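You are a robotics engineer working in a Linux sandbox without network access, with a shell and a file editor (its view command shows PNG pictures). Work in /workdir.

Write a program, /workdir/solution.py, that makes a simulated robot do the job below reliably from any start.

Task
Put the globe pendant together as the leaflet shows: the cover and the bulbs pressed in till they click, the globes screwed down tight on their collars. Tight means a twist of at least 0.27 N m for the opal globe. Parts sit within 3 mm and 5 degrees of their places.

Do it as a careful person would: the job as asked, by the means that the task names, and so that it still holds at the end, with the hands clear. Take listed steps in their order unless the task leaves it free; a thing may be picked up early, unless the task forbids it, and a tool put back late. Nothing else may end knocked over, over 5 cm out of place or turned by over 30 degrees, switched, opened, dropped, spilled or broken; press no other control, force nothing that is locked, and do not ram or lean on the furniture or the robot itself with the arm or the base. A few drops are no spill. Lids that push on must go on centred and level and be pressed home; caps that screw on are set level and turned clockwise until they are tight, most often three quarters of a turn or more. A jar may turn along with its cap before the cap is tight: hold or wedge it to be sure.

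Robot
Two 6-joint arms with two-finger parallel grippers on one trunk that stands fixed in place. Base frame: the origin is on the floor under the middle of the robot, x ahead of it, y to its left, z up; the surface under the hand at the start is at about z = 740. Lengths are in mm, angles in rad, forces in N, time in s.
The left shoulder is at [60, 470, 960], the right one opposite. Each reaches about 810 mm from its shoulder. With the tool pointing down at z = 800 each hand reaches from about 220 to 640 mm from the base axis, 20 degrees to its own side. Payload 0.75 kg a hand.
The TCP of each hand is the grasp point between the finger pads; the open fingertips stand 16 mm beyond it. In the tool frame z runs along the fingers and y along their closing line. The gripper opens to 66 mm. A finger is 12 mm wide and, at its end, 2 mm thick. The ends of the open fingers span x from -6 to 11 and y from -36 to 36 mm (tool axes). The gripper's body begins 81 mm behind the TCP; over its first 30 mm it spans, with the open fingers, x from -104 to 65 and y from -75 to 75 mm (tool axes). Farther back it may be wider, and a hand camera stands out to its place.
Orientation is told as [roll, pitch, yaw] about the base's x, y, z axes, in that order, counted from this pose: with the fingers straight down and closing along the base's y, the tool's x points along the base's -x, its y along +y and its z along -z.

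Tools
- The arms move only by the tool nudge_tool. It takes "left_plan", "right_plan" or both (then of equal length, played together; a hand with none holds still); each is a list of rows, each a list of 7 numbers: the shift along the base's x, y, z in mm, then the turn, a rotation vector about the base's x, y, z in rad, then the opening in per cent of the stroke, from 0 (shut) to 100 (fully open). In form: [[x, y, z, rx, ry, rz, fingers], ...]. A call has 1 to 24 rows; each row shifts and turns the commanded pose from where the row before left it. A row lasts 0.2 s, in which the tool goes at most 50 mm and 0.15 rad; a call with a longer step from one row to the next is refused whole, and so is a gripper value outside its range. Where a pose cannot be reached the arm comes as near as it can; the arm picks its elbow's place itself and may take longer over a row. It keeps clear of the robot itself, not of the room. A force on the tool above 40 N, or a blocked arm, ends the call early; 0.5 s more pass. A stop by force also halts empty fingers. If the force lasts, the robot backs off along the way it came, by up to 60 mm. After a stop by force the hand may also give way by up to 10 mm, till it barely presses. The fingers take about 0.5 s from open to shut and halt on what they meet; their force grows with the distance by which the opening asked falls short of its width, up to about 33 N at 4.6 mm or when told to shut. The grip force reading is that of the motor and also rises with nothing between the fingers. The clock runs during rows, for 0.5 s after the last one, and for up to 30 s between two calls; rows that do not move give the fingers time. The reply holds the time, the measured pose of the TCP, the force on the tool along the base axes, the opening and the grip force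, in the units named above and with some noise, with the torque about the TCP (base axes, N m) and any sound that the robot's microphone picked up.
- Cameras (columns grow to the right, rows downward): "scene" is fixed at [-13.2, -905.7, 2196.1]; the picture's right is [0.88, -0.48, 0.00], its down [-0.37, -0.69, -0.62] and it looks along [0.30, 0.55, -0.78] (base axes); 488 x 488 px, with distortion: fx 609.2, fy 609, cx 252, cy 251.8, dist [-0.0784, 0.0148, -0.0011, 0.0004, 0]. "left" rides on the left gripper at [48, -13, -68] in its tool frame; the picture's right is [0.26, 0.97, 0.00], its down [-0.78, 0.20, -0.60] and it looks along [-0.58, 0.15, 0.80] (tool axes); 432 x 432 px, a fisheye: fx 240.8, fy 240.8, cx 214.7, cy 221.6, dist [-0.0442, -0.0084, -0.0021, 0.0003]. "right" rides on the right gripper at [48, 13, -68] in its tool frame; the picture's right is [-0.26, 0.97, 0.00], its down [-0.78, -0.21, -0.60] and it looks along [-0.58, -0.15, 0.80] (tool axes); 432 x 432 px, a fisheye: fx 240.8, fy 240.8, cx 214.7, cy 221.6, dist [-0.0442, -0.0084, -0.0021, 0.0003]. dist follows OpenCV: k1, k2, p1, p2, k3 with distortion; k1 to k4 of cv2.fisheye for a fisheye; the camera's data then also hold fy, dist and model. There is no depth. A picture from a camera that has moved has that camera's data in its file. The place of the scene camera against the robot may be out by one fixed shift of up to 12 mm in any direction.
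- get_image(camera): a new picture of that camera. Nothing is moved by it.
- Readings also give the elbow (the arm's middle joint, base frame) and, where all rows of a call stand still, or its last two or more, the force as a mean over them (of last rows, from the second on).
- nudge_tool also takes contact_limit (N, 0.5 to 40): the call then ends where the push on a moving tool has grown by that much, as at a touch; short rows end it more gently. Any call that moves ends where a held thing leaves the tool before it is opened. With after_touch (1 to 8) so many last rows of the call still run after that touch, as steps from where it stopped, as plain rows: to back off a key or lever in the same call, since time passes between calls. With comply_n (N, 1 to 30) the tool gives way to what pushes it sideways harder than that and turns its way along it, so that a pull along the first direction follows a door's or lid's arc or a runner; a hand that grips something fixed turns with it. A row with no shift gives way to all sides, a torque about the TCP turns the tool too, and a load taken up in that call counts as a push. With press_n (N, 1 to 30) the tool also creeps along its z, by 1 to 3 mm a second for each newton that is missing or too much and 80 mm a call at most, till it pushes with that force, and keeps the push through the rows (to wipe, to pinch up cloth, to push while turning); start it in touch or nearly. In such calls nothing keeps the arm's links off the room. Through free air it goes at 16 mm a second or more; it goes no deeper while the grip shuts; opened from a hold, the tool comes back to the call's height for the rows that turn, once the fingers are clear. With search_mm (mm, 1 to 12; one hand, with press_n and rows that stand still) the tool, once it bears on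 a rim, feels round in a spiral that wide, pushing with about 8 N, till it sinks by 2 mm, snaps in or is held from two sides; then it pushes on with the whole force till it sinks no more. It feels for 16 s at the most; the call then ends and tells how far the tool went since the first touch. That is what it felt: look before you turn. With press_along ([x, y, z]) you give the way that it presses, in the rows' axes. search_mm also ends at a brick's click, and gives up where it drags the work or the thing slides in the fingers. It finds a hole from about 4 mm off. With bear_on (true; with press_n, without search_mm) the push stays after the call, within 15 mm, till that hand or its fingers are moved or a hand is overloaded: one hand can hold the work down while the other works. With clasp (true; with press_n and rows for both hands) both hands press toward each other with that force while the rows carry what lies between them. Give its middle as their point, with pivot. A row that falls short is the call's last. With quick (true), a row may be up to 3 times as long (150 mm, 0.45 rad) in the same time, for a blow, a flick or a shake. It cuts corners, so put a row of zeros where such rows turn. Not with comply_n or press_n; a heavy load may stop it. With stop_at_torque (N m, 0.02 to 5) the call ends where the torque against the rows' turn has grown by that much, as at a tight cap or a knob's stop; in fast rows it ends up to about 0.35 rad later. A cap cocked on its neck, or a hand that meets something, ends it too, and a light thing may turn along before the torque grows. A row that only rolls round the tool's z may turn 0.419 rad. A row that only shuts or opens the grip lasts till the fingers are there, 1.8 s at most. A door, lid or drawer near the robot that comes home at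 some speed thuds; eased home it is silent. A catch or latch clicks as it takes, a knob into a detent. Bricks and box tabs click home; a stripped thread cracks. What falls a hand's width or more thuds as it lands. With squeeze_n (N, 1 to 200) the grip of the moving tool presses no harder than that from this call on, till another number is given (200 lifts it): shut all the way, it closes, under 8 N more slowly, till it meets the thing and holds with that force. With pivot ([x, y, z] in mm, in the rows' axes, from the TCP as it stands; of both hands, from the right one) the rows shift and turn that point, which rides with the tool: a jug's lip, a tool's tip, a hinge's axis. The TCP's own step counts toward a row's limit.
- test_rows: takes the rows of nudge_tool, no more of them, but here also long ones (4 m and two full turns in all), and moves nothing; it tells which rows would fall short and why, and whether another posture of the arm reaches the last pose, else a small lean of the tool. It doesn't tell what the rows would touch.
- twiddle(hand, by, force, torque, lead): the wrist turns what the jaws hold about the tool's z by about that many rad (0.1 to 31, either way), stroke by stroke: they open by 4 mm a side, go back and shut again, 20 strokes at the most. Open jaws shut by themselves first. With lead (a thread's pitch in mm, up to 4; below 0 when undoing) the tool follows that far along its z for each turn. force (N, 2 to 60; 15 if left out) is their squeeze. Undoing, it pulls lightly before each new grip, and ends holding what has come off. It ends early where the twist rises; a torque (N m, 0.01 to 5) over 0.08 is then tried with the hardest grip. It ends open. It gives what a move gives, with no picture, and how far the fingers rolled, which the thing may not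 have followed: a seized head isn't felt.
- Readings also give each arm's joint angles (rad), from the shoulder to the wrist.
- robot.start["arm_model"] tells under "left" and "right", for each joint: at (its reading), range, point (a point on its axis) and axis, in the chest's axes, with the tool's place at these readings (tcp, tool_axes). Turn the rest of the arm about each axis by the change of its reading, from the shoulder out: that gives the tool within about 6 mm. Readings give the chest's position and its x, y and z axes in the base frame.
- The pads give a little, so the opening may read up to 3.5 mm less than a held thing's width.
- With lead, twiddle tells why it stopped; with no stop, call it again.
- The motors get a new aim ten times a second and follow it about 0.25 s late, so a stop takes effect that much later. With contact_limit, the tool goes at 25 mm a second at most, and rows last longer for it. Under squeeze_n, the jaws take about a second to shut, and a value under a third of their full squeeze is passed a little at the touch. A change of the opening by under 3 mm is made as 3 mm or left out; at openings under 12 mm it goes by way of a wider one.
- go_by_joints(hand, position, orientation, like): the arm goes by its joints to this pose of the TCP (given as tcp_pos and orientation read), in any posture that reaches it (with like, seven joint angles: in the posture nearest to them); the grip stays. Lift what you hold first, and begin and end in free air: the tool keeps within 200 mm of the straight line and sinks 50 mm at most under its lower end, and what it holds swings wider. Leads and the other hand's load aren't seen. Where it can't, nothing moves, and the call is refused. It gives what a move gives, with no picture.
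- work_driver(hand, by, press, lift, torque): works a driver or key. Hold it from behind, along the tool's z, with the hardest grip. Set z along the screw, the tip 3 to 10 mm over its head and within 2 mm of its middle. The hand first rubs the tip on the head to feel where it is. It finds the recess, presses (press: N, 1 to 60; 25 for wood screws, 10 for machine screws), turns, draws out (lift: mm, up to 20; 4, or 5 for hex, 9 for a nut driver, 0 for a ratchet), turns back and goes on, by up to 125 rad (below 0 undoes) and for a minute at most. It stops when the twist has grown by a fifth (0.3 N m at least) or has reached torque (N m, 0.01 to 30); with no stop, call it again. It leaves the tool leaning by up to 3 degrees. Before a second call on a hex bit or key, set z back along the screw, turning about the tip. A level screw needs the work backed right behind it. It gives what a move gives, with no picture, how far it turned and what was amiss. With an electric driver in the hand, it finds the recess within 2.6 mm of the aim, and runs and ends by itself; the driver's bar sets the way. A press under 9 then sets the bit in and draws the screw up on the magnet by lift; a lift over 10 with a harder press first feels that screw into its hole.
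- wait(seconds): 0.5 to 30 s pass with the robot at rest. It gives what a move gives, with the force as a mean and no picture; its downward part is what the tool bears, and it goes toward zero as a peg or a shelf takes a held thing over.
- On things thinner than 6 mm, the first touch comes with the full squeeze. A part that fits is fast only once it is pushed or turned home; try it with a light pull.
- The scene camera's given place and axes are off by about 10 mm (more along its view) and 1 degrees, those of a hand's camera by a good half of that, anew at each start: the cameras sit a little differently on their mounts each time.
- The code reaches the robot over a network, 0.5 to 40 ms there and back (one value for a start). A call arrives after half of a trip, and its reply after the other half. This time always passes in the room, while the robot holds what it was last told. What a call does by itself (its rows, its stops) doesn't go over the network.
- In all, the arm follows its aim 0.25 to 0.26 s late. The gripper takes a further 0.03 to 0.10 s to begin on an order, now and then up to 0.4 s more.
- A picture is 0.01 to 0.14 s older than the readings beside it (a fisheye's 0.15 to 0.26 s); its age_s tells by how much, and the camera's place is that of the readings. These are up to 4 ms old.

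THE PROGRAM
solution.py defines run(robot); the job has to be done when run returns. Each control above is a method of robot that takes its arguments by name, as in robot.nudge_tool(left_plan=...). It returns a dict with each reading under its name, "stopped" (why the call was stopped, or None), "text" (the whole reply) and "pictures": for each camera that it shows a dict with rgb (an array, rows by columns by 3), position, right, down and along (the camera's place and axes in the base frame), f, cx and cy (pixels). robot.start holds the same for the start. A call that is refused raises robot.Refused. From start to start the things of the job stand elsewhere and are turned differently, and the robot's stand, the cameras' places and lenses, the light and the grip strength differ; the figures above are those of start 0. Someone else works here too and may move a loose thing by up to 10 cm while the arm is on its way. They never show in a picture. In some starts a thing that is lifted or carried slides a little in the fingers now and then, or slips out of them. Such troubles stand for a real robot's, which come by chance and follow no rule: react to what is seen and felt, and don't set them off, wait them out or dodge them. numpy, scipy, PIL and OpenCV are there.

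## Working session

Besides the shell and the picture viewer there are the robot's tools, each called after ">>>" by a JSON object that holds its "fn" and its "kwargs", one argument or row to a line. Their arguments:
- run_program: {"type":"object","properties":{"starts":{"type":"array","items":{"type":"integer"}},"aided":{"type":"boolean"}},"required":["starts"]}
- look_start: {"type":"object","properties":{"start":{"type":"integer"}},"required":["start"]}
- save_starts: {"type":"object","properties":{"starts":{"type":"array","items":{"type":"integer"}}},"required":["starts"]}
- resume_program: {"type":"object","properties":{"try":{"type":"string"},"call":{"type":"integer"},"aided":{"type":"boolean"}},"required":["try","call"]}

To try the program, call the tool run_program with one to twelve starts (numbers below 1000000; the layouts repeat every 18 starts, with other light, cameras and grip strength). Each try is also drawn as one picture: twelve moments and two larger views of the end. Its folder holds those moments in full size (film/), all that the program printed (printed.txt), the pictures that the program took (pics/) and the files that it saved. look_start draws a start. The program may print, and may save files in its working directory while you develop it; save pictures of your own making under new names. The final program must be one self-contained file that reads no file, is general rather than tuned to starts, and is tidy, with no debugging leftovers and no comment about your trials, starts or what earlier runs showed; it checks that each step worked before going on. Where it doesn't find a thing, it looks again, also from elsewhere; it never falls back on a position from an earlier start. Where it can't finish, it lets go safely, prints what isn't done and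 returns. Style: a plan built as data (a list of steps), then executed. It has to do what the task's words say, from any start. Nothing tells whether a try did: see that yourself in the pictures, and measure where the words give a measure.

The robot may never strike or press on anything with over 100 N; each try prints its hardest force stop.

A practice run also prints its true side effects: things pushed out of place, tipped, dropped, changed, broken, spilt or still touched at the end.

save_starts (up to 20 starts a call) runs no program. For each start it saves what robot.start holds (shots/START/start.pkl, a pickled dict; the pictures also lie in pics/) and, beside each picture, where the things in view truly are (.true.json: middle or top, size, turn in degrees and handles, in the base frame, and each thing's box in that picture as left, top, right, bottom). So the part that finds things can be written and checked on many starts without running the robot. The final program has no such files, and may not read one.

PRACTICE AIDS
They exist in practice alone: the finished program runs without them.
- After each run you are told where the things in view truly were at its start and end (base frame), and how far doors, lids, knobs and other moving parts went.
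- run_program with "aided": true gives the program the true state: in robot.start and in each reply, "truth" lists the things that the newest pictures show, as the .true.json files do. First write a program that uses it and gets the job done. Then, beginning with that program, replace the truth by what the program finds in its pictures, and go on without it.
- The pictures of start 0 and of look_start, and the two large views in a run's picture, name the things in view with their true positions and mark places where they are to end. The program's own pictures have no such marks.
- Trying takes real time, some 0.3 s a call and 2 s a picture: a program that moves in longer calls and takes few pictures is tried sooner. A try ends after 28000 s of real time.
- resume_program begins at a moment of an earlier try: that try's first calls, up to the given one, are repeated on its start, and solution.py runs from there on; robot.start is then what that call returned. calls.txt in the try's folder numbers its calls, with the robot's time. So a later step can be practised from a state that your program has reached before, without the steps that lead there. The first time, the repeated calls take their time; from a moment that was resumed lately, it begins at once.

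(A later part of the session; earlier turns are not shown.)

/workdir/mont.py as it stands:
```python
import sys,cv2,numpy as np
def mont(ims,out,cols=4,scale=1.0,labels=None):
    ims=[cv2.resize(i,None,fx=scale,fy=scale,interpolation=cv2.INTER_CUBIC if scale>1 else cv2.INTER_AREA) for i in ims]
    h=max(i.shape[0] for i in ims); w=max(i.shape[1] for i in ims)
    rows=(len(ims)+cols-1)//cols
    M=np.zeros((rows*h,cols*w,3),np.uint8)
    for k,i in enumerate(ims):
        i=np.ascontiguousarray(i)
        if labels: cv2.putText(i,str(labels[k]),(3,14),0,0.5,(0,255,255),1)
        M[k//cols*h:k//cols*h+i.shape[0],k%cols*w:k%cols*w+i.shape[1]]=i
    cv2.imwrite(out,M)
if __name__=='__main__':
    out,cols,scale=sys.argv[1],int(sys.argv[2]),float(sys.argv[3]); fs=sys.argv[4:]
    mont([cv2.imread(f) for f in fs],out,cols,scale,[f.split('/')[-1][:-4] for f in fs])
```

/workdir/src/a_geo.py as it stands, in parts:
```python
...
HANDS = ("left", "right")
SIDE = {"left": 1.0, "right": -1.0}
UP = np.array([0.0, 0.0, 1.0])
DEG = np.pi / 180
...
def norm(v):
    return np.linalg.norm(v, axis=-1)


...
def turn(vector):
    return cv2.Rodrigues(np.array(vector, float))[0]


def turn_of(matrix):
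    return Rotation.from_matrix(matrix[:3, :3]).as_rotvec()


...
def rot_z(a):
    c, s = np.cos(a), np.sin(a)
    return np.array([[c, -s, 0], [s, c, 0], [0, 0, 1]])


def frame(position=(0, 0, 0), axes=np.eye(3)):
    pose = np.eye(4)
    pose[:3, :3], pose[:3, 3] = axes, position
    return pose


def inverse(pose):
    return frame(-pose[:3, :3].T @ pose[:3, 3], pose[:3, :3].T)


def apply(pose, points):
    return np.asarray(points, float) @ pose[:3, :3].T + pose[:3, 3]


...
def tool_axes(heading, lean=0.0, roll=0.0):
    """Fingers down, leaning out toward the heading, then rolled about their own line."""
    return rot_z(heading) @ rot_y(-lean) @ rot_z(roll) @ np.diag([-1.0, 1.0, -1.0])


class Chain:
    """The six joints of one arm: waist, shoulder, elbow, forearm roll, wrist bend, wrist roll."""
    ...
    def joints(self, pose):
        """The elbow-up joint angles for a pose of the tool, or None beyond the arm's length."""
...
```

```bash
cd /workdir; ls -l --time-style=full-iso runs/004*/log.pkl; cat > t2.py <<'EOF'
import pickle,sys
sys.path.insert(0,'src')
from a_geo import *
np.set_printoptions(precision=1,suppress=True,linewidth=160)
def read(r,h):
    return frame(r[h+'_tcp_pos'],Rotation.from_euler('xyz',r[h+'_orientation']).as_matrix()@tool_axes(0))
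L=pickle.load(open('runs/004_start0/log.pkl','rb'));E=pickle.load(open('runs/004_start0/events.pkl','rb'))
h='right';c=Chain([60,470*SIDE[h],960]);pq=None
for i,cmd in E:
    r=L[i][2];T=read(r,h);q=c.joints(T);qc=c.joints(cmd[h])
    if pq is None: pq=q;pqc=qc;pT=T
    print(i,'e',(q-qc)*1000,'dq',np.round((q-pq)*1000).astype(int),'dp',(T-pT)[:3,3],'ep',(T-cmd[h])[:3,3],r[h+'_force'],'%.1f'%L[i][3])
    pq=q;pqc=qc;pT=T
EOF
python3 t2.py | cut -c1-190
```

```text
-rw-r--r-- 1 agent agent 26967399 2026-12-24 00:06:54.640386698 +0000 runs/004_start0/log.pkl
-rw-r--r-- 1 agent agent 26968731 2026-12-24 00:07:04.264387104 +0000 runs/004_start1/log.pkl
-rw-r--r-- 1 agent agent 26964717 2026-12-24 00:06:53.112386634 +0000 runs/004_start13/log.pkl
-rw-r--r-- 1 agent agent 26968625 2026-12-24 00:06:52.628386613 +0000 runs/004_start4/log.pkl
-rw-r--r-- 1 agent agent 26964307 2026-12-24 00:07:58.460389390 +0000 runs/004_start6/log.pkl
-rw-r--r-- 1 agent agent 26969368 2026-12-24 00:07:27.560388087 +0000 runs/004_start8/log.pkl
1 e [-3.6 -4.3 13.9  8.4 -1.2 -2.6] dq [0 0 0 0 0 0] dp [0. 0. 0.] ep [-2.2 -3.  -2.3] [-5.0, -5.5, -0.4] 1.9
4 e [ -5.5  -7.1  19.1  14.2 -14.3 -12.1] dq [-624  110 -296 -235  293   94] dp [ 177.4 -288.9   44.1] ep [-1.9 -0.5 -3.1] [-10.0, -2.7, -1.3] 2.2
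7 e [  9.8  -2.   17.4 -11.1  -6.7   1.7] dq [ 514  189 -197  193 -153  637] dp [-69.5 309.5 -45.9] ep [-4.   0.9 -4. ] [-8.2, -8.8, -0.3] 1.8
10 e [-10.1  29.5 -29.4  24.2  32.2 -21.6] dq [ -711  -348   516    18  -222 -2006] dp [  61.9 -363.6   20.5] ep [ 1.2 -1.  -6.3] [10.6, 0.1, 0.4] 1.8
13 e [ -6.5  19.3  -0.8  11.7  -9.4 -16.6] dq [ 631 -300  445  279 -287  981] dp [-182.2  269.7    0.5] ep [ 2.3  0.4 -6.7] [5.6, 4.0, -1.1] 1.8
16 e [ 3.6 -3.9 10.6 -4.3  0.6  5.2] dq [-595  -26  -20 -109  481  957] dp [  18.1 -238.     3.4] ep [-3.4 -0.  -1.5] [-1.3, -0.7, -2.1] 1.7
19 e [ -5.4 -16.4  26.4  12.2  -5.1  -8.2] dq [ 631  233 -163   -2 -376 -887] dp [  5.1 257.8 -38.8] ep [-4.6 -4.9 -0.7] [-4.2, -4.7, 1.0] 3.9
22 e [ -2.4 -12.5  -6.5  -1.8  11.5   3.9] dq [-804 -512  606  345  307  344] dp [-116.5 -242.4   15.5] ep [ 0.5 -0.5  4.4] [6.6, 0.7, -1.5] 2.4
25 e [-6.1  1.  -6.1 18.2  9.5 -6. ] dq [  832   873 -1293  -573   388  -826] dp [170.1 250.4  16.6] ep [-1.  -0.1  0.7] [-8.0, -7.5, -3.1] 3.8
28 e [-11.3  -8.8 -13.   11.2  22.3 -24.7] dq [-704 -975 1337  234 -540  202] dp [-163.3 -286.2  -21.2] ep [ 0.5 -0.3  5.4] [4.6, 1.1, -0.3] 4.2
31 e [ -4.1 -11.2  20.5   3.8  -8.3  -5.5] dq [ 980  459 -462  -64   49  882] dp [-35.1 273.7  -6.6] ep [-1.8 -4.5 -1.5] [-3.1, -5.4, 0.1] 5.3
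34 e [ -0.6 -15.4  26.3   0.5  -7.8  -6. ] dq [-924  153 -459 -200  188  351] dp [ 266.  -285.6   75. ] ep [-5.4 -0.7 -1.3] [-8.0, -1.3, -2.1] 3.1
37 e [  3.6 -10.2  32.9   1.1 -12.3   3.2] dq [ 731  290 -454  202  -68 -356] dp [-66.  411.4   5. ] ep [-4.6 -1.7 -5.4] [-7.2, -7.2, -2.0] 3.3
40 e [-6.8 22.3 -9.2 15.6 10.4 -4.7] dq [ -875  -264   559   112   116 -1416] dp [  26.  -413.5  -49.5] ep [ 0.5  0.3 -6.1] [8.9, 0.4, -1.4] 3.2
43 e [ -9.6  -1.1   2.1  24.3  24.6 -14.4] dq [ 988  338 -691 -195  143 -278] dp [-75.6 425.   44.1] ep [-2.7 -4.8 -1.2] [-7.8, -10.7, -2.9] 3.2
46 e [ -2.4  21.6 -13.7   2.5   7.1   1.7] dq [-937 -191  549  332  -43 1115] dp [  93.  -376.9  -61.1] ep [ 2.  -0.5 -5.3] [9.8, 0.3, -0.9] 3.6
49 e [-9.  -3.9 -4.7  8.9 12.5 -5.6] dq [ 109 -516  704 -178  -40  -58] dp [-201.1  -14.9    5.2] ep [-0.5 -0.3  2.7] [6.2, 0.6, -0.7] 2.4
50 e [ -5.  -26.2  -0.6   6.   12.    0.7] dq [   4  131  109    1 -258   -7] dp [  1.1   0.4 -65.9] ep [0.6 0.1 6.8] [2.0, -0.1, 3.6] 1.9
53 e [ -3.9 -24.6  -0.9   8.6  13.5  -5.9] dq [ 1  2  0  3  1 -7] dp [-0.4  0.7 -0.2] ep [0.2 0.8 6.6] [2.4, 0.1, 1.8] 1.5
56 e [ -4.1 -24.7   0.1   8.6  12.5  -6.2] dq [ 0  0  1  0 -1  0] dp [-0.2 -0.1 -0.2] ep [0.  0.7 6.4] [0.0, -0.1, 1.8] 1.2
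59 e [ -3.5 -23.5   0.1   8.   13.5  -5.4] dq [ 1  1  0 -1  1  1] dp [-0.3  0.  -0.2] ep [-0.3  0.7  6.2] [-0.7, 0.4, 0.8] 1.1
62 e [ -4.6 -22.1   0.6   8.9  13.4  -6.8] dq [-1  1  1  1  0 -1] dp [-0.3 -0.1 -0.4] ep [-0.6  0.6  5.8] [-2.0, -0.4, 1.0] 1.2
65 e [ -4.6 -21.8   0.7   9.   13.1  -6.9] dq [0 0 0 0 0 0] dp [ 0.   0.  -0.1] ep [-0.6  0.6  5.7] [0.1, 0.4, 0.1] 1.3
68 e [-4.   0.2 11.4  7.8 -0.5 -3.1] dq [   1 -164 -134   -5  316   21] dp [-2.9 -0.4 82. ] ep [-3.5  0.2 -2.3] [0.1, 0.2, -4.2] 1.2
69 e [ -9.1 -13.7  29.2  13.3  -6.4 -14.6] dq [ 552  547 -719  -42 -177  -42] dp [139.6 254.4 -19.7] ep [-3.9 -5.4 -2. ] [-6.7, -5.3, -0.9] 1.6
70 e [ -6.9  -9.4  21.9  12.8  -8.5 -12.3] dq [  0   8 -14   0   0   0] dp [2.7 2.2 0.1] ep [-2.7 -3.2 -1.9] [-7.2, -5.8, -1.0] 0.5
71 e [ -7.6 -11.7  23.9  12.8  -8.2 -11. ] dq [-3  2 -4  0  3 -1] dp [ 1.3 -0.6  0.5] ep [-2.9 -3.8 -1.4] [-7.5, -5.2, -1.8] 0.6
72 e [ -5.6 -10.6  24.9  12.8 -10.3  -9. ] dq [ 0  5 -5  0  0  0] dp [ 1.   0.8 -0.8] ep [-3.4 -3.  -2.2] [-6.8, -5.5, -1.8] 1.2
73 e [-3.5 -9.1 19.7 12.8 -6.6 -6.8] dq [  0   5 -12   0   6   0] dp [1.4 1.2 0.8] ep [-3.5 -1.8 -1.4] [-7.7, -5.4, -1.3] 0.5
74 e [ -5.5 -11.6  24.1  12.8  -8.5  -8.8] dq [-4  1 -2  0  1 -4] dp [ 1.5 -1.2 -0.1] ep [-3.5 -3.  -1.5] [-7.6, -6.1, 0.3] 0.6
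75 e [-5.5 -8.5 16.3 12.8 -3.8 -8.7] dq [ -2   7 -14   0   7  -2] dp [2.4 0.7 0.8] ep [-2.6 -2.3 -0.7] [-6.3, -5.3, -1.8] 0.6
76 e [ -7.6  -5.6  11.6  12.6  -3.9 -10.8] dq [ 0 -1  2  0 -3  0] dp [0.1 0.  0. ] ep [-1.  -2.3 -0.7] [-2.1, -1.6, -0.3] 0.6
77 e [ -9.6  -1.5   5.3  12.6  -1.7 -12.8] dq [0 0 0 0 0 0] dp [ 0.   0.  -0.1] ep [ 0.5 -2.3 -0.8] [2.3, 3.1, 1.3] 0.6
78 e [ -8.3   4.   -1.9  12.7   1.  -13.5] dq [ 3  2 -1  0  0  1] dp [-0.9  1.3 -0.5] ep [ 1.1 -1.  -1.3] [3.8, 3.6, 1.8] 0.5
79 e [ -7.4   7.7  -2.1  13.1   2.4 -10.7] dq [ 3  0  6  0 -1  5] dp [-2.1  0.2 -1.7] ep [ 0.5 -0.8 -3. ] [5.0, 3.3, 1.9] 1.1
80 e [ -8.9  11.8  -0.1  13.8   3.2 -12.4] dq [ 1  0  8  1 -2  0] dp [-1.8 -1.  -2.5] ep [ 0.2 -1.8 -5.5] [5.8, 5.3, 0.1] 0.7
81 e [-10.3  15.6   1.2  14.    1.2 -13.9] dq [ 1  0  8  0 -4  1] dp [-1.2 -0.5 -2.1] ep [ 0.5 -2.3 -7.6] [7.7, 6.6, -0.3] 0.7
82 e [-10.   18.4   0.5  12.2   1.2 -13.2] dq [ 2 -1  6 -2 -2  3] dp [-1.3 -0.1 -1.1] ep [ 0.7 -2.4 -8.7] [8.0, 5.4, -1.0] 0.6
83 e [ -7.2  22.3  -5.2  12.5   4.9 -11.5] dq [5 0 1 0 1 4] dp [-1.8  1.5 -0.2] ep [ 0.4 -0.9 -8.9] [8.4, 7.1, 0.2] 0.7
84 e [ -9.   21.7  -5.5  13.3   3.7 -13.6] dq [ 0 -4  6  1 -4  0] dp [-0.8 -0.3  0.4] ep [ 1.1 -1.2 -8.5] [9.2, 7.0, 0.4] 0.6
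85 e [ -9.9  20.5  -2.1  13.4   1.5 -14.5] dq [ 1 -5  9  0 -5  1] dp [-1.6 -0.6 -0.4] ep [ 1.  -1.8 -8.9] [8.4, 6.8, -0.9] 0.6
86 e [ -8.   16.3   4.3  13.5  -0.8 -12.6] dq [ 4 -1  1  0  0  4] dp [-1.5  1.4  0.1] ep [-0.5 -1.9 -8.8] [3.8, 2.7, -0.9] 1.3
87 e [ -7.   13.4   9.3  13.5  -2.9 -11.6] dq [4 0 0 0 0 3] dp [-1.   1.3 -0.1] ep [-1.5 -2.1 -8.9] [0.7, 0.4, -2.6] 0.6
88 e [ -7.7  10.4  13.5  13.6  -4.1 -12.4] dq [ 2  0 -1  0  1  2] dp [-0.4  0.7  0.2] ep [-1.9 -2.9 -8.7] [-1.0, -1.3, -3.4] 0.7
89 e [ -8.3   6.3  14.5  12.2  -4.9 -11.6] dq [ 2 -1 -4 -1  1  3] dp [0.4 1.1 1.6] ep [-1.5 -3.3 -7.1] [-3.5, -3.3, -3.2] 0.7
90 e [ -6.8   3.3  16.9  12.1  -5.4 -10. ] dq [ 4  0 -3  0  2  4] dp [-0.8  1.7  0.7] ep [-2.3 -3.1 -6.4] [-3.4, -3.4, -2.4] 0.6
91 e [ -6.9   0.7  19.1  13.9  -7.1 -12.6] dq [ 2  1 -3  2  0  0] dp [-0.3  1.6  0.6] ep [-2.6 -3.  -5.8] [-4.6, -4.8, -2.2] 0.6
92 e [ -4.4   3.3  13.7  13.7  -6.4 -10.1] dq [ 0 -1  0  0 -1  0] dp [0.2 0.2 0.3] ep [-2.4 -1.3 -5.5] [-3.0, -2.2, -1.4] 0.7
93 e [-2.7  6.9  7.7 13.7 -3.9 -8.4] dq [-1  0 -1  0  0 -1] dp [ 0.3 -0.2  0.1] ep [-2.1  0.  -5.4] [1.2, 2.0, -0.8] 1.5
94 e [-2.1  9.4  3.5 13.7 -2.3 -7.8] dq [-2 -1  1  0  0 -2] dp [ 0.4 -0.8  0. ] ep [-1.7  0.7 -5.4] [4.8, 4.4, 1.2] 0.7
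95 e [-2.9 12.9 -2.  13.7 -0.1 -8.5] dq [-3  0  0  0  0 -3] dp [ 1.  -1.1  0. ] ep [-0.7  1.1 -5.4] [4.5, 4.6, 1.1] 0.8
96 e [-3.6 15.5  2.1 13.  -3.8 -7.1] dq [-3 -1  9 -1 -6 -1] dp [-0.1 -2.2 -2.4] ep [-0.8  0.4 -7.8] [6.6, 5.7, -0.1] 0.7
97 e [-1.3 18.5 -2.8 13.  -1.9 -4.8] dq [0 0 0 0 0 0] dp [ 0.  -0.1  0. ] ep [-0.8  1.8 -7.8] [5.8, 5.6, 0.1] 0.7
98 e [-3.2 22.  -1.  13.5 -1.2 -6.9] dq [-4  0  7  1 -1 -5] dp [-0.1 -2.6 -2.1] ep [-0.9  0.7 -9.9] [8.1, 7.3, 0.4] 0.6
99 e [-3.3 20.1  0.7 13.3 -3.  -6.9] dq [-3 -5  7  0 -4 -3] dp [ 0.  -1.6  0.4] ep [-0.9  0.6 -9.5] [9.0, 8.2, -1.3] 0.7
100 e [-3.2 18.1  1.  13.2 -1.1 -6.8] dq [-2 -5  5  0  0 -2] dp [-0.3 -1.7  0.9] ep [-1.2  0.4 -8.6] [8.2, 7.1, -0.6] 1.2
101 e [-1.4 19.2 -0.7 13.4  1.4 -5.1] dq [-1 -2  3  0  1 -1] dp [-0.6 -0.9  0. ] ep [-1.8  1.  -8.6] [8.1, 6.7, -1.3] 0.5
102 e [-1.6 20.3  2.4 13.4 -2.8 -5.3] dq [0 0 0 0 0 0] dp [ 0.  -0.1  0.1] ep [ -1.8   0.9 -10. ] [4.1, 4.1, -1.5] 1.0
103 e [-3.2 20.7  5.6 13.5 -4.3 -7.9] dq [-2 -1  0  0  3 -3] dp [ 0.  -0.9  0.4] ep [ -1.8   0.  -11.1] [2.7, 2.8, -3.7] 1.3
104 e [-3.6 21.5  9.  14.  -3.5 -7.4] dq [ 0 -1  0  0  5  0] dp [-0.8 -0.8  0.2] ep [ -2.6  -0.8 -12.4] [1.3, 1.0, -4.3] 0.7
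105 e [-3.6 23.1 10.5 14.1 -4.7 -7.3] dq [ 0  0 -1  0  3  0] dp [-0.2 -0.1  0.3] ep [ -2.8  -0.9 -13.6] [1.5, 1.0, -3.6] 0.7
106 e [-3.2 21.6 14.7 13.2 -6.3 -6.7] dq [ 0 -3  1 -1  3  1] dp [-0.6 -0.5  1. ] ep [ -3.4  -1.4 -14.1] [0.8, 0.0, -3.6] 0.8
107 e [-3.7 20.3 14.9 13.9 -8.3 -7.4] dq [-1 -3 -3  1  2 -1] dp [0.4 0.2 2. ] ep [ -3.   -1.2 -13.6] [1.5, 1.3, -4.5] 1.7
108 e [-3.8 19.  10.9 13.9 -2.9 -7.5] dq [ 0  0 -1  0  1  0] dp [0.1 0.  0.3] ep [ -2.9  -1.2 -11.8] [2.2, 1.0, -3.8] 0.8
109 e [-4.1 17.4  7.7 13.7 -0.2 -7.8] dq [ 0  0  0  0 -2  0] dp [0.4 0.1 0.1] ep [ -2.5  -1.1 -10.2] [7.1, 5.3, -1.5] 0.7
110 e [-3.6 15.6  5.3 13.1 -3.  -7.1] dq [ 1  0  1 -1 -7  1] dp [0.9 0.9 0. ] ep [-1.6 -0.2 -8.7] [6.9, 4.8, -0.7] 0.8
111 e [-3.6 14.3  2.9 13.  -1.2 -7.1] dq [ 0  0  1  0 -3  0] dp [ 0.3  0.2 -0.2] ep [-1.3  0.  -7.4] [7.5, 6.4, -0.4] 0.8
112 e [-3.5 11.8  4.8 12.7 -3.6 -7. ] dq [ 0 -1  5  0 -7  0] dp [ 0.   0.  -0.9] ep [-1.3  0.  -6.8] [6.7, 5.2, -0.1] 0.8
113 e [-2.9  9.9  6.1 11.5 -4.9 -7.1] dq [ 1 -1  4 -1 -6  0] dp [-0.1  0.  -1. ] ep [-1.4  0.  -6.3] [5.1, 5.9, 0.8] 0.8
114 e [-3.1  9.1  2.6 11.5 -0.6 -7.4] dq [ 0  1 -1  0  0  0] dp [ 0.2  0.  -0.1] ep [-1.2  0.  -4.9] [6.4, 4.7, 0.8] 1.6
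115 e [-4.4  8.   0.5 13.5  1.4 -9.2] dq [-1  0  1  2 -2 -2] dp [ 0.3  0.  -0.4] ep [-0.9  0.  -3.8] [5.8, 4.5, 0.6] 0.6
116 e [-4.4  5.2  3.3 13.1 -2.5 -8.2] dq [ 0 -1  6  0 -8  1] dp [ 0.1  0.  -1. ] ep [-0.8  0.  -3.3] [5.5, 4.1, 1.0] 0.8
117 e [-4.6  4.3 -0.2 13.1  1.8 -8.5] dq [ 0  1 -1  0  0  0] dp [ 0.2  0.  -0.1] ep [-0.6  0.  -1.9] [4.2, 3.5, 0.9] 0.7
118 e [-4.9  3.6  2.4 13.2  0.  -8.7] dq [ 0 -1  3  0 -2  0] dp [-0.2 -0.3 -0.4] ep [-0.8 -0.3 -2.3] [3.3, 2.9, 0.4] 2.4
119 e [-5.4  3.2  3.7 12.3  1.1 -9. ] dq [-1  0  1 -1  1  0] dp [-0.2 -0.7 -0.2] ep [-1.  -1.  -2.5] [1.9, 1.4, 0.5] 7.9
```

```bash
cd /workdir && cat > t3.py <<'EOF'
import pickle,sys
sys.path.insert(0,'src')
from a_geo import *
from scipy.optimize import least_squares
np.set_printoptions(precision=1,suppress=True,linewidth=160)
def read(r,h):
    return frame(r[h+'_tcp_pos'],Rotation.from_euler('xyz',r[h+'_orientation']).as_matrix()@tool_axes(0))
def proj(p,X):
    r=np.hypot(X[...,0],X[...,1]); t=np.arctan2(r,X[...,2]); k=p['dist']
    td=t*(1+k[0]*t**2+k[1]*t**4+k[2]*t**6+k[3]*t**8)
    return np.stack([p['cx']+p['f']*td*X[...,0]/r,p['cy']+p['fy']*td*X[...,1]/r],-1)
def campose(p):
    u,_,vt=np.linalg.svd(np.array([p['right'],p['down'],p['along']]).T); return frame(p['position'],u@vt)
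a=np.linspace(0,2*np.pi,24,endpoint=False); ring=np.stack([np.cos(a),np.sin(a),0*a],1)
def pts(t):
    c=np.array(t['centre']); s=np.array(t['size'])/2
    if t['tilt']>1: return None
    if t['name']=='brass collar': return np.vstack([c+ring*20+[0,0,5],c+ring*20+[0,0,-4]])
    if t['name']=='opal globe': return np.vstack([c+[0,0,2]+30*(ring*np.cos(e)+UP*np.sin(e)) for e in np.linspace(-1,1.57,12)])
    if t['name'] in('terminal cover','bulb holder'):
        return c+(np.array([[x,y,z] for x in(-1,0,1) for y in(-1,1) for z in(-1,1)])*s)@rot_z(t['yaw']*DEG).T
if __name__=='__main__':
  D={}
  for s in (0,1,4,6,8,13):
    L=pickle.load(open(f'runs/004_start{s}/log.pkl','rb'))
    for i,(n,kw,r,_) in enumerate(L[:49]):
        if n!='get_image': last=r; continue
        h=kw['camera'];p=r['pictures'][h];C=campose(p)
        if s==0 and i==2: print(r['truth'][:2])
        ob=[(pts(t),np.array(t['box'])) for t in r['truth'] if pts(t) is not None]
        ob=[(P,b) for P,b in ob if b.min()>2 and b.max()<429 and norm((b[:2]+b[2:])/2-216)<215]
        if len(ob)<4: continue
        def f(x):
            Ci=inverse(C@frame(x[:3],turn(x[3:6])));o=[]
            for P,b in ob:
                u=proj(p,apply(Ci,P)); o+=list((u.min(0)+u.max(0))/2-(b[:2]+b[2:])/2)
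            return np.array(o)
        z=least_squares(f,np.zeros(6),x_scale=[1,1,1,.003,.003,.003],loss='soft_l1')
        T=read(last,h); Tt=C@frame(z.x[:3],turn(z.x[3:]))@inverse(C)@T
        D.setdefault((s,h),[]).append((i,len(ob),z.fun.std(),(Tt-T)[:3,3],turn_of(Tt@inverse(T))/DEG,turn_of(inverse(T)@Tt)/DEG))
  for k in [(0,'left'),(0,'right'),(1,'left'),(1,'right')]:
    print(k)
    for d in D[k][:8]: print('  %d n%d rms%.1f'%d[:3],*d[3:])
EOF
python3 t3.py; python3 mont.py v/a.png 4 1 $(ls runs/004_start0/pics/*left.png | tail -6) $(ls runs/004_start6/pics/*right.png | tail -6)
```

```text
[{'name': 'pendant canopy', 'centre': [545.0, 8.0, 803.0], 'size': [380.0, 100.0, 127.0], 'yaw': -93.0, 'tilt': 0, 'foot_top_z': [740.0, 867.0]}, {'name': 'brass collar', 'centre': [305.0, 156.0, 744.0], 'size': [42.0, 40.0, 9.0], 'yaw': 113.0, 'tilt': 0, 'foot_top_z': [740.0, 749.0]}]Traceback (most recent call last):
  File "/workdir/t3.py", line 30, in <module>
    ob=[(pts(t),np.array(t['box'])) for t in r['truth'] if pts(t) is not None]
                         ~^^^^^^^
KeyError: 'box'
```

View /workdir/v/a.png

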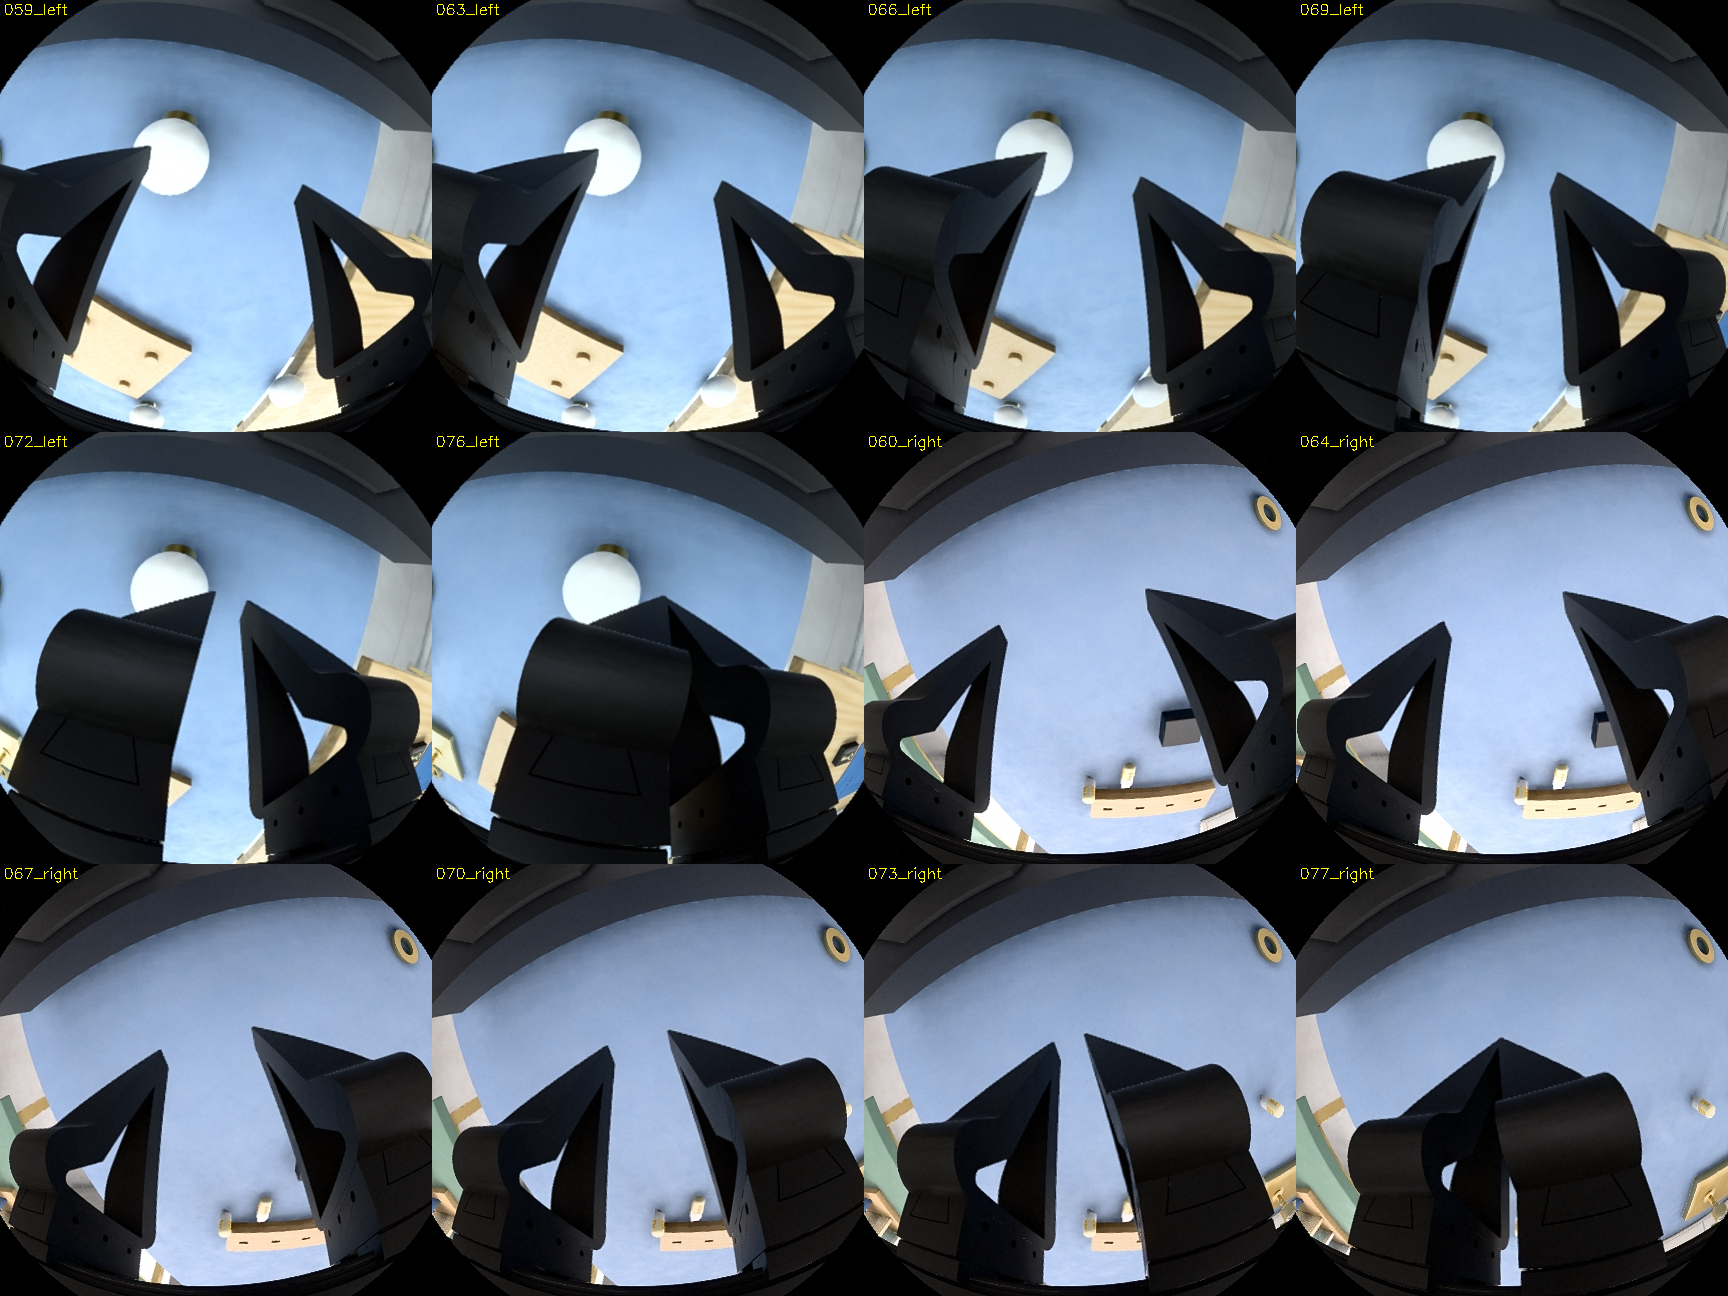

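```bash
cd /workdir && cat > t4.py <<'EOF'
import pickle,sys,json
from t3 import *
np.set_printoptions(precision=2,suppress=True,linewidth=200)
from mont import mont
ims=[]
for s in range(18):
    st=pickle.load(open(f'shots/{s}/start.pkl','rb'))
    for h in HANDS:
        im=st['pictures'][h]['rgb'].astype(np.float32)
        b=cv2.GaussianBlur(im,(0,0),1)
        m=(b[...,2]>b[...,0]*1.12+3)&(b[...,2]>70)
        t=np.median(im[m],0)
        n=np.median(np.abs((im-cv2.blur(im,(3,3)))[m]))
        w=im[(im.min(2)>170)&(np.arange(432)[:,None]>330)]
        print(s,h,t,'R/B %.2f G/B %.2f'%(t[0]/t[2],t[1]/t[2]),'noise %.1f'%n,'white',np.median(w,0),'frac %.2f'%m.mean(),'p5,95 R/B',np.percentile(b[m][:,0]/b[m][:,2],[5,95]))
        if s in (2,6,8,13) and h=='right' or s in (0,9) and h=='left':
            g=np.log((im+8)/(t+8))
            warm=g[...,0]-g[...,2]; green=g[...,1]-g[...,0]*.6-g[...,2]*.4; L=g.mean(2)
            col=lambda x,a,b: cv2.applyColorMap(np.clip((x-a)/(b-a)*255,0,255).astype(np.uint8),cv2.COLORMAP_TURBO)
            ims+=[im[...,::-1].astype(np.uint8),col(warm,-.2,1.2),col(green,-.15,.15),col(L,-1.5,1)]
mont([i[:330] for i in ims],'v/a.png',4,0.9)
EOF
python3 t4.py
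```

```text
0 left [148. 184. 224.] R/B 0.66 G/B 0.82 noise 0.6 white [250. 254. 254.] frac 0.47 p5,95 R/B [0.62 0.77]
0 right [154. 185. 225.] R/B 0.68 G/B 0.82 noise 1.0 white [242. 247. 249.] frac 0.48 p5,95 R/B [0.66 0.75]
1 left [ 95. 117. 146.] R/B 0.65 G/B 0.80 noise 1.2 white [228. 241. 246.] frac 0.41 p5,95 R/B [0.6  0.71]
1 right [131. 155. 186.] R/B 0.70 G/B 0.83 noise 1.2 white [253. 254. 254.] frac 0.43 p5,95 R/B [0.66 0.77]
2 left [ 97. 120. 149.] R/B 0.65 G/B 0.81 noise 1.0 white [230. 243. 251.] frac 0.42 p5,95 R/B [0.59 0.71]
2 right [109. 130. 156.] R/B 0.70 G/B 0.83 noise 0.4 white [234. 239. 239.] frac 0.40 p5,95 R/B [0.65 0.76]
3 left [122. 145. 178.] R/B 0.69 G/B 0.81 noise 0.9 white [252. 254. 254.] frac 0.33 p5,95 R/B [0.64 0.76]
3 right [119. 144. 174.] R/B 0.68 G/B 0.83 noise 1.2 white [248. 255. 255.] frac 0.48 p5,95 R/B [0.64 0.75]
4 left [106. 131. 162.] R/B 0.65 G/B 0.81 noise 0.7 white [232. 247. 254.] frac 0.36 p5,95 R/B [0.61 0.73]
4 right [105. 130. 161.] R/B 0.65 G/B 0.81 noise 0.9 white [225. 239. 246.] frac 0.46 p5,95 R/B [0.61 0.71]
5 left [116. 135. 162.] R/B 0.72 G/B 0.83 noise 0.4 white [236. 238. 237.] frac 0.39 p5,95 R/B [0.67 0.79]
5 right [133. 150. 174.] R/B 0.76 G/B 0.86 noise 0.9 white [252. 248. 240.] frac 0.39 p5,95 R/B [0.73 0.82]
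6 left [134. 153. 179.] R/B 0.75 G/B 0.85 noise 0.9 white [253. 253. 253.] frac 0.44 p5,95 R/B [0.69 0.8 ]
6 right [161. 182. 218.] R/B 0.74 G/B 0.83 noise 0.8 white [254. 254. 254.] frac 0.44 p5,95 R/B [0.7  0.78]
7 left [110. 137. 169.] R/B 0.65 G/B 0.81 noise 0.9 white [235. 252. 253.] frac 0.40 p5,95 R/B [0.61 0.73]
7 right [ 96. 114. 138.] R/B 0.70 G/B 0.83 noise 0.9 white [216. 220. 220.] frac 0.41 p5,95 R/B [0.67 0.75]
8 left [108. 129. 157.] R/B 0.69 G/B 0.82 noise 0.6 white [238. 244. 248.] frac 0.42 p5,95 R/B [0.61 0.73]
8 right [110. 123. 145.] R/B 0.76 G/B 0.85 noise 1.0 white [248. 238. 234.] frac 0.40 p5,95 R/B [0.71 0.82]
9 left [117. 139. 170.] R/B 0.69 G/B 0.82 noise 0.6 white [241. 247. 251.] frac 0.40 p5,95 R/B [0.65 0.76]
9 right [108. 131. 163.] R/B 0.66 G/B 0.80 noise 0.6 white [239. 249. 255.] frac 0.42 p5,95 R/B [0.62 0.77]
10 left [ 89. 109. 131.] R/B 0.68 G/B 0.83 noise 0.6 white [209. 218. 217.] frac 0.36 p5,95 R/B [0.63 0.75]
10 right [ 97. 116. 141.] R/B 0.69 G/B 0.82 noise 0.7 white [224. 230. 231.] frac 0.35 p5,95 R/B [0.63 0.75]
11 left [144. 169. 203.] R/B 0.71 G/B 0.83 noise 0.6 white [248. 252. 253.] frac 0.39 p5,95 R/B [0.67 0.79]
11 right [103. 123. 151.] R/B 0.68 G/B 0.81 noise 0.8 white [229. 236. 241.] frac 0.42 p5,95 R/B [0.62 0.74]
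12 left [108. 127. 159.] R/B 0.68 G/B 0.80 noise 1.1 white [254. 255. 255.] frac 0.38 p5,95 R/B [0.61 0.73]
12 right [121. 145. 176.] R/B 0.69 G/B 0.82 noise 0.8 white [239. 248. 253.] frac 0.35 p5,95 R/B [0.65 0.77]
13 left [134. 158. 192.] R/B 0.70 G/B 0.82 noise 1.4 white [250. 251. 251.] frac 0.39 p5,95 R/B [0.65 0.76]
13 right [115. 136. 166.] R/B 0.69 G/B 0.82 noise 1.3 white [237. 244. 247.] frac 0.36 p5,95 R/B [0.64 0.76]
14 left [153. 172. 204.] R/B 0.75 G/B 0.84 noise 1.3 white [250. 246. 245.] frac 0.36 p5,95 R/B [0.72 0.82]
14 right [145. 171. 206.] R/B 0.70 G/B 0.83 noise 0.6 white [253. 255. 255.] frac 0.44 p5,95 R/B [0.67 0.76]
15 left [133. 157. 188.] R/B 0.71 G/B 0.84 noise 1.2 white [245. 250. 250.] frac 0.40 p5,95 R/B [0.68 0.78]
15 right [119. 140. 169.] R/B 0.70 G/B 0.83 noise 0.4 white [255. 255. 255.] frac 0.43 p5,95 R/B [0.68 0.75]
16 left [111. 126. 152.] R/B 0.73 G/B 0.83 noise 0.6 white [239. 234. 234.] frac 0.19 p5,95 R/B [0.32 0.8 ]
16 right [107. 129. 157.] R/B 0.68 G/B 0.82 noise 1.2 white [239. 246. 250.] frac 0.38 p5,95 R/B [0.63 0.75]
17 left [145. 167. 199.] R/B 0.73 G/B 0.84 noise 0.9 white [254. 254. 254.] frac 0.40 p5,95 R/B [0.7 0.8]
17 right [128. 153. 187.] R/B 0.68 G/B 0.82 noise 0.4 white [249. 254. 255.] frac 0.41 p5,95 R/B [0.64 0.75]
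```

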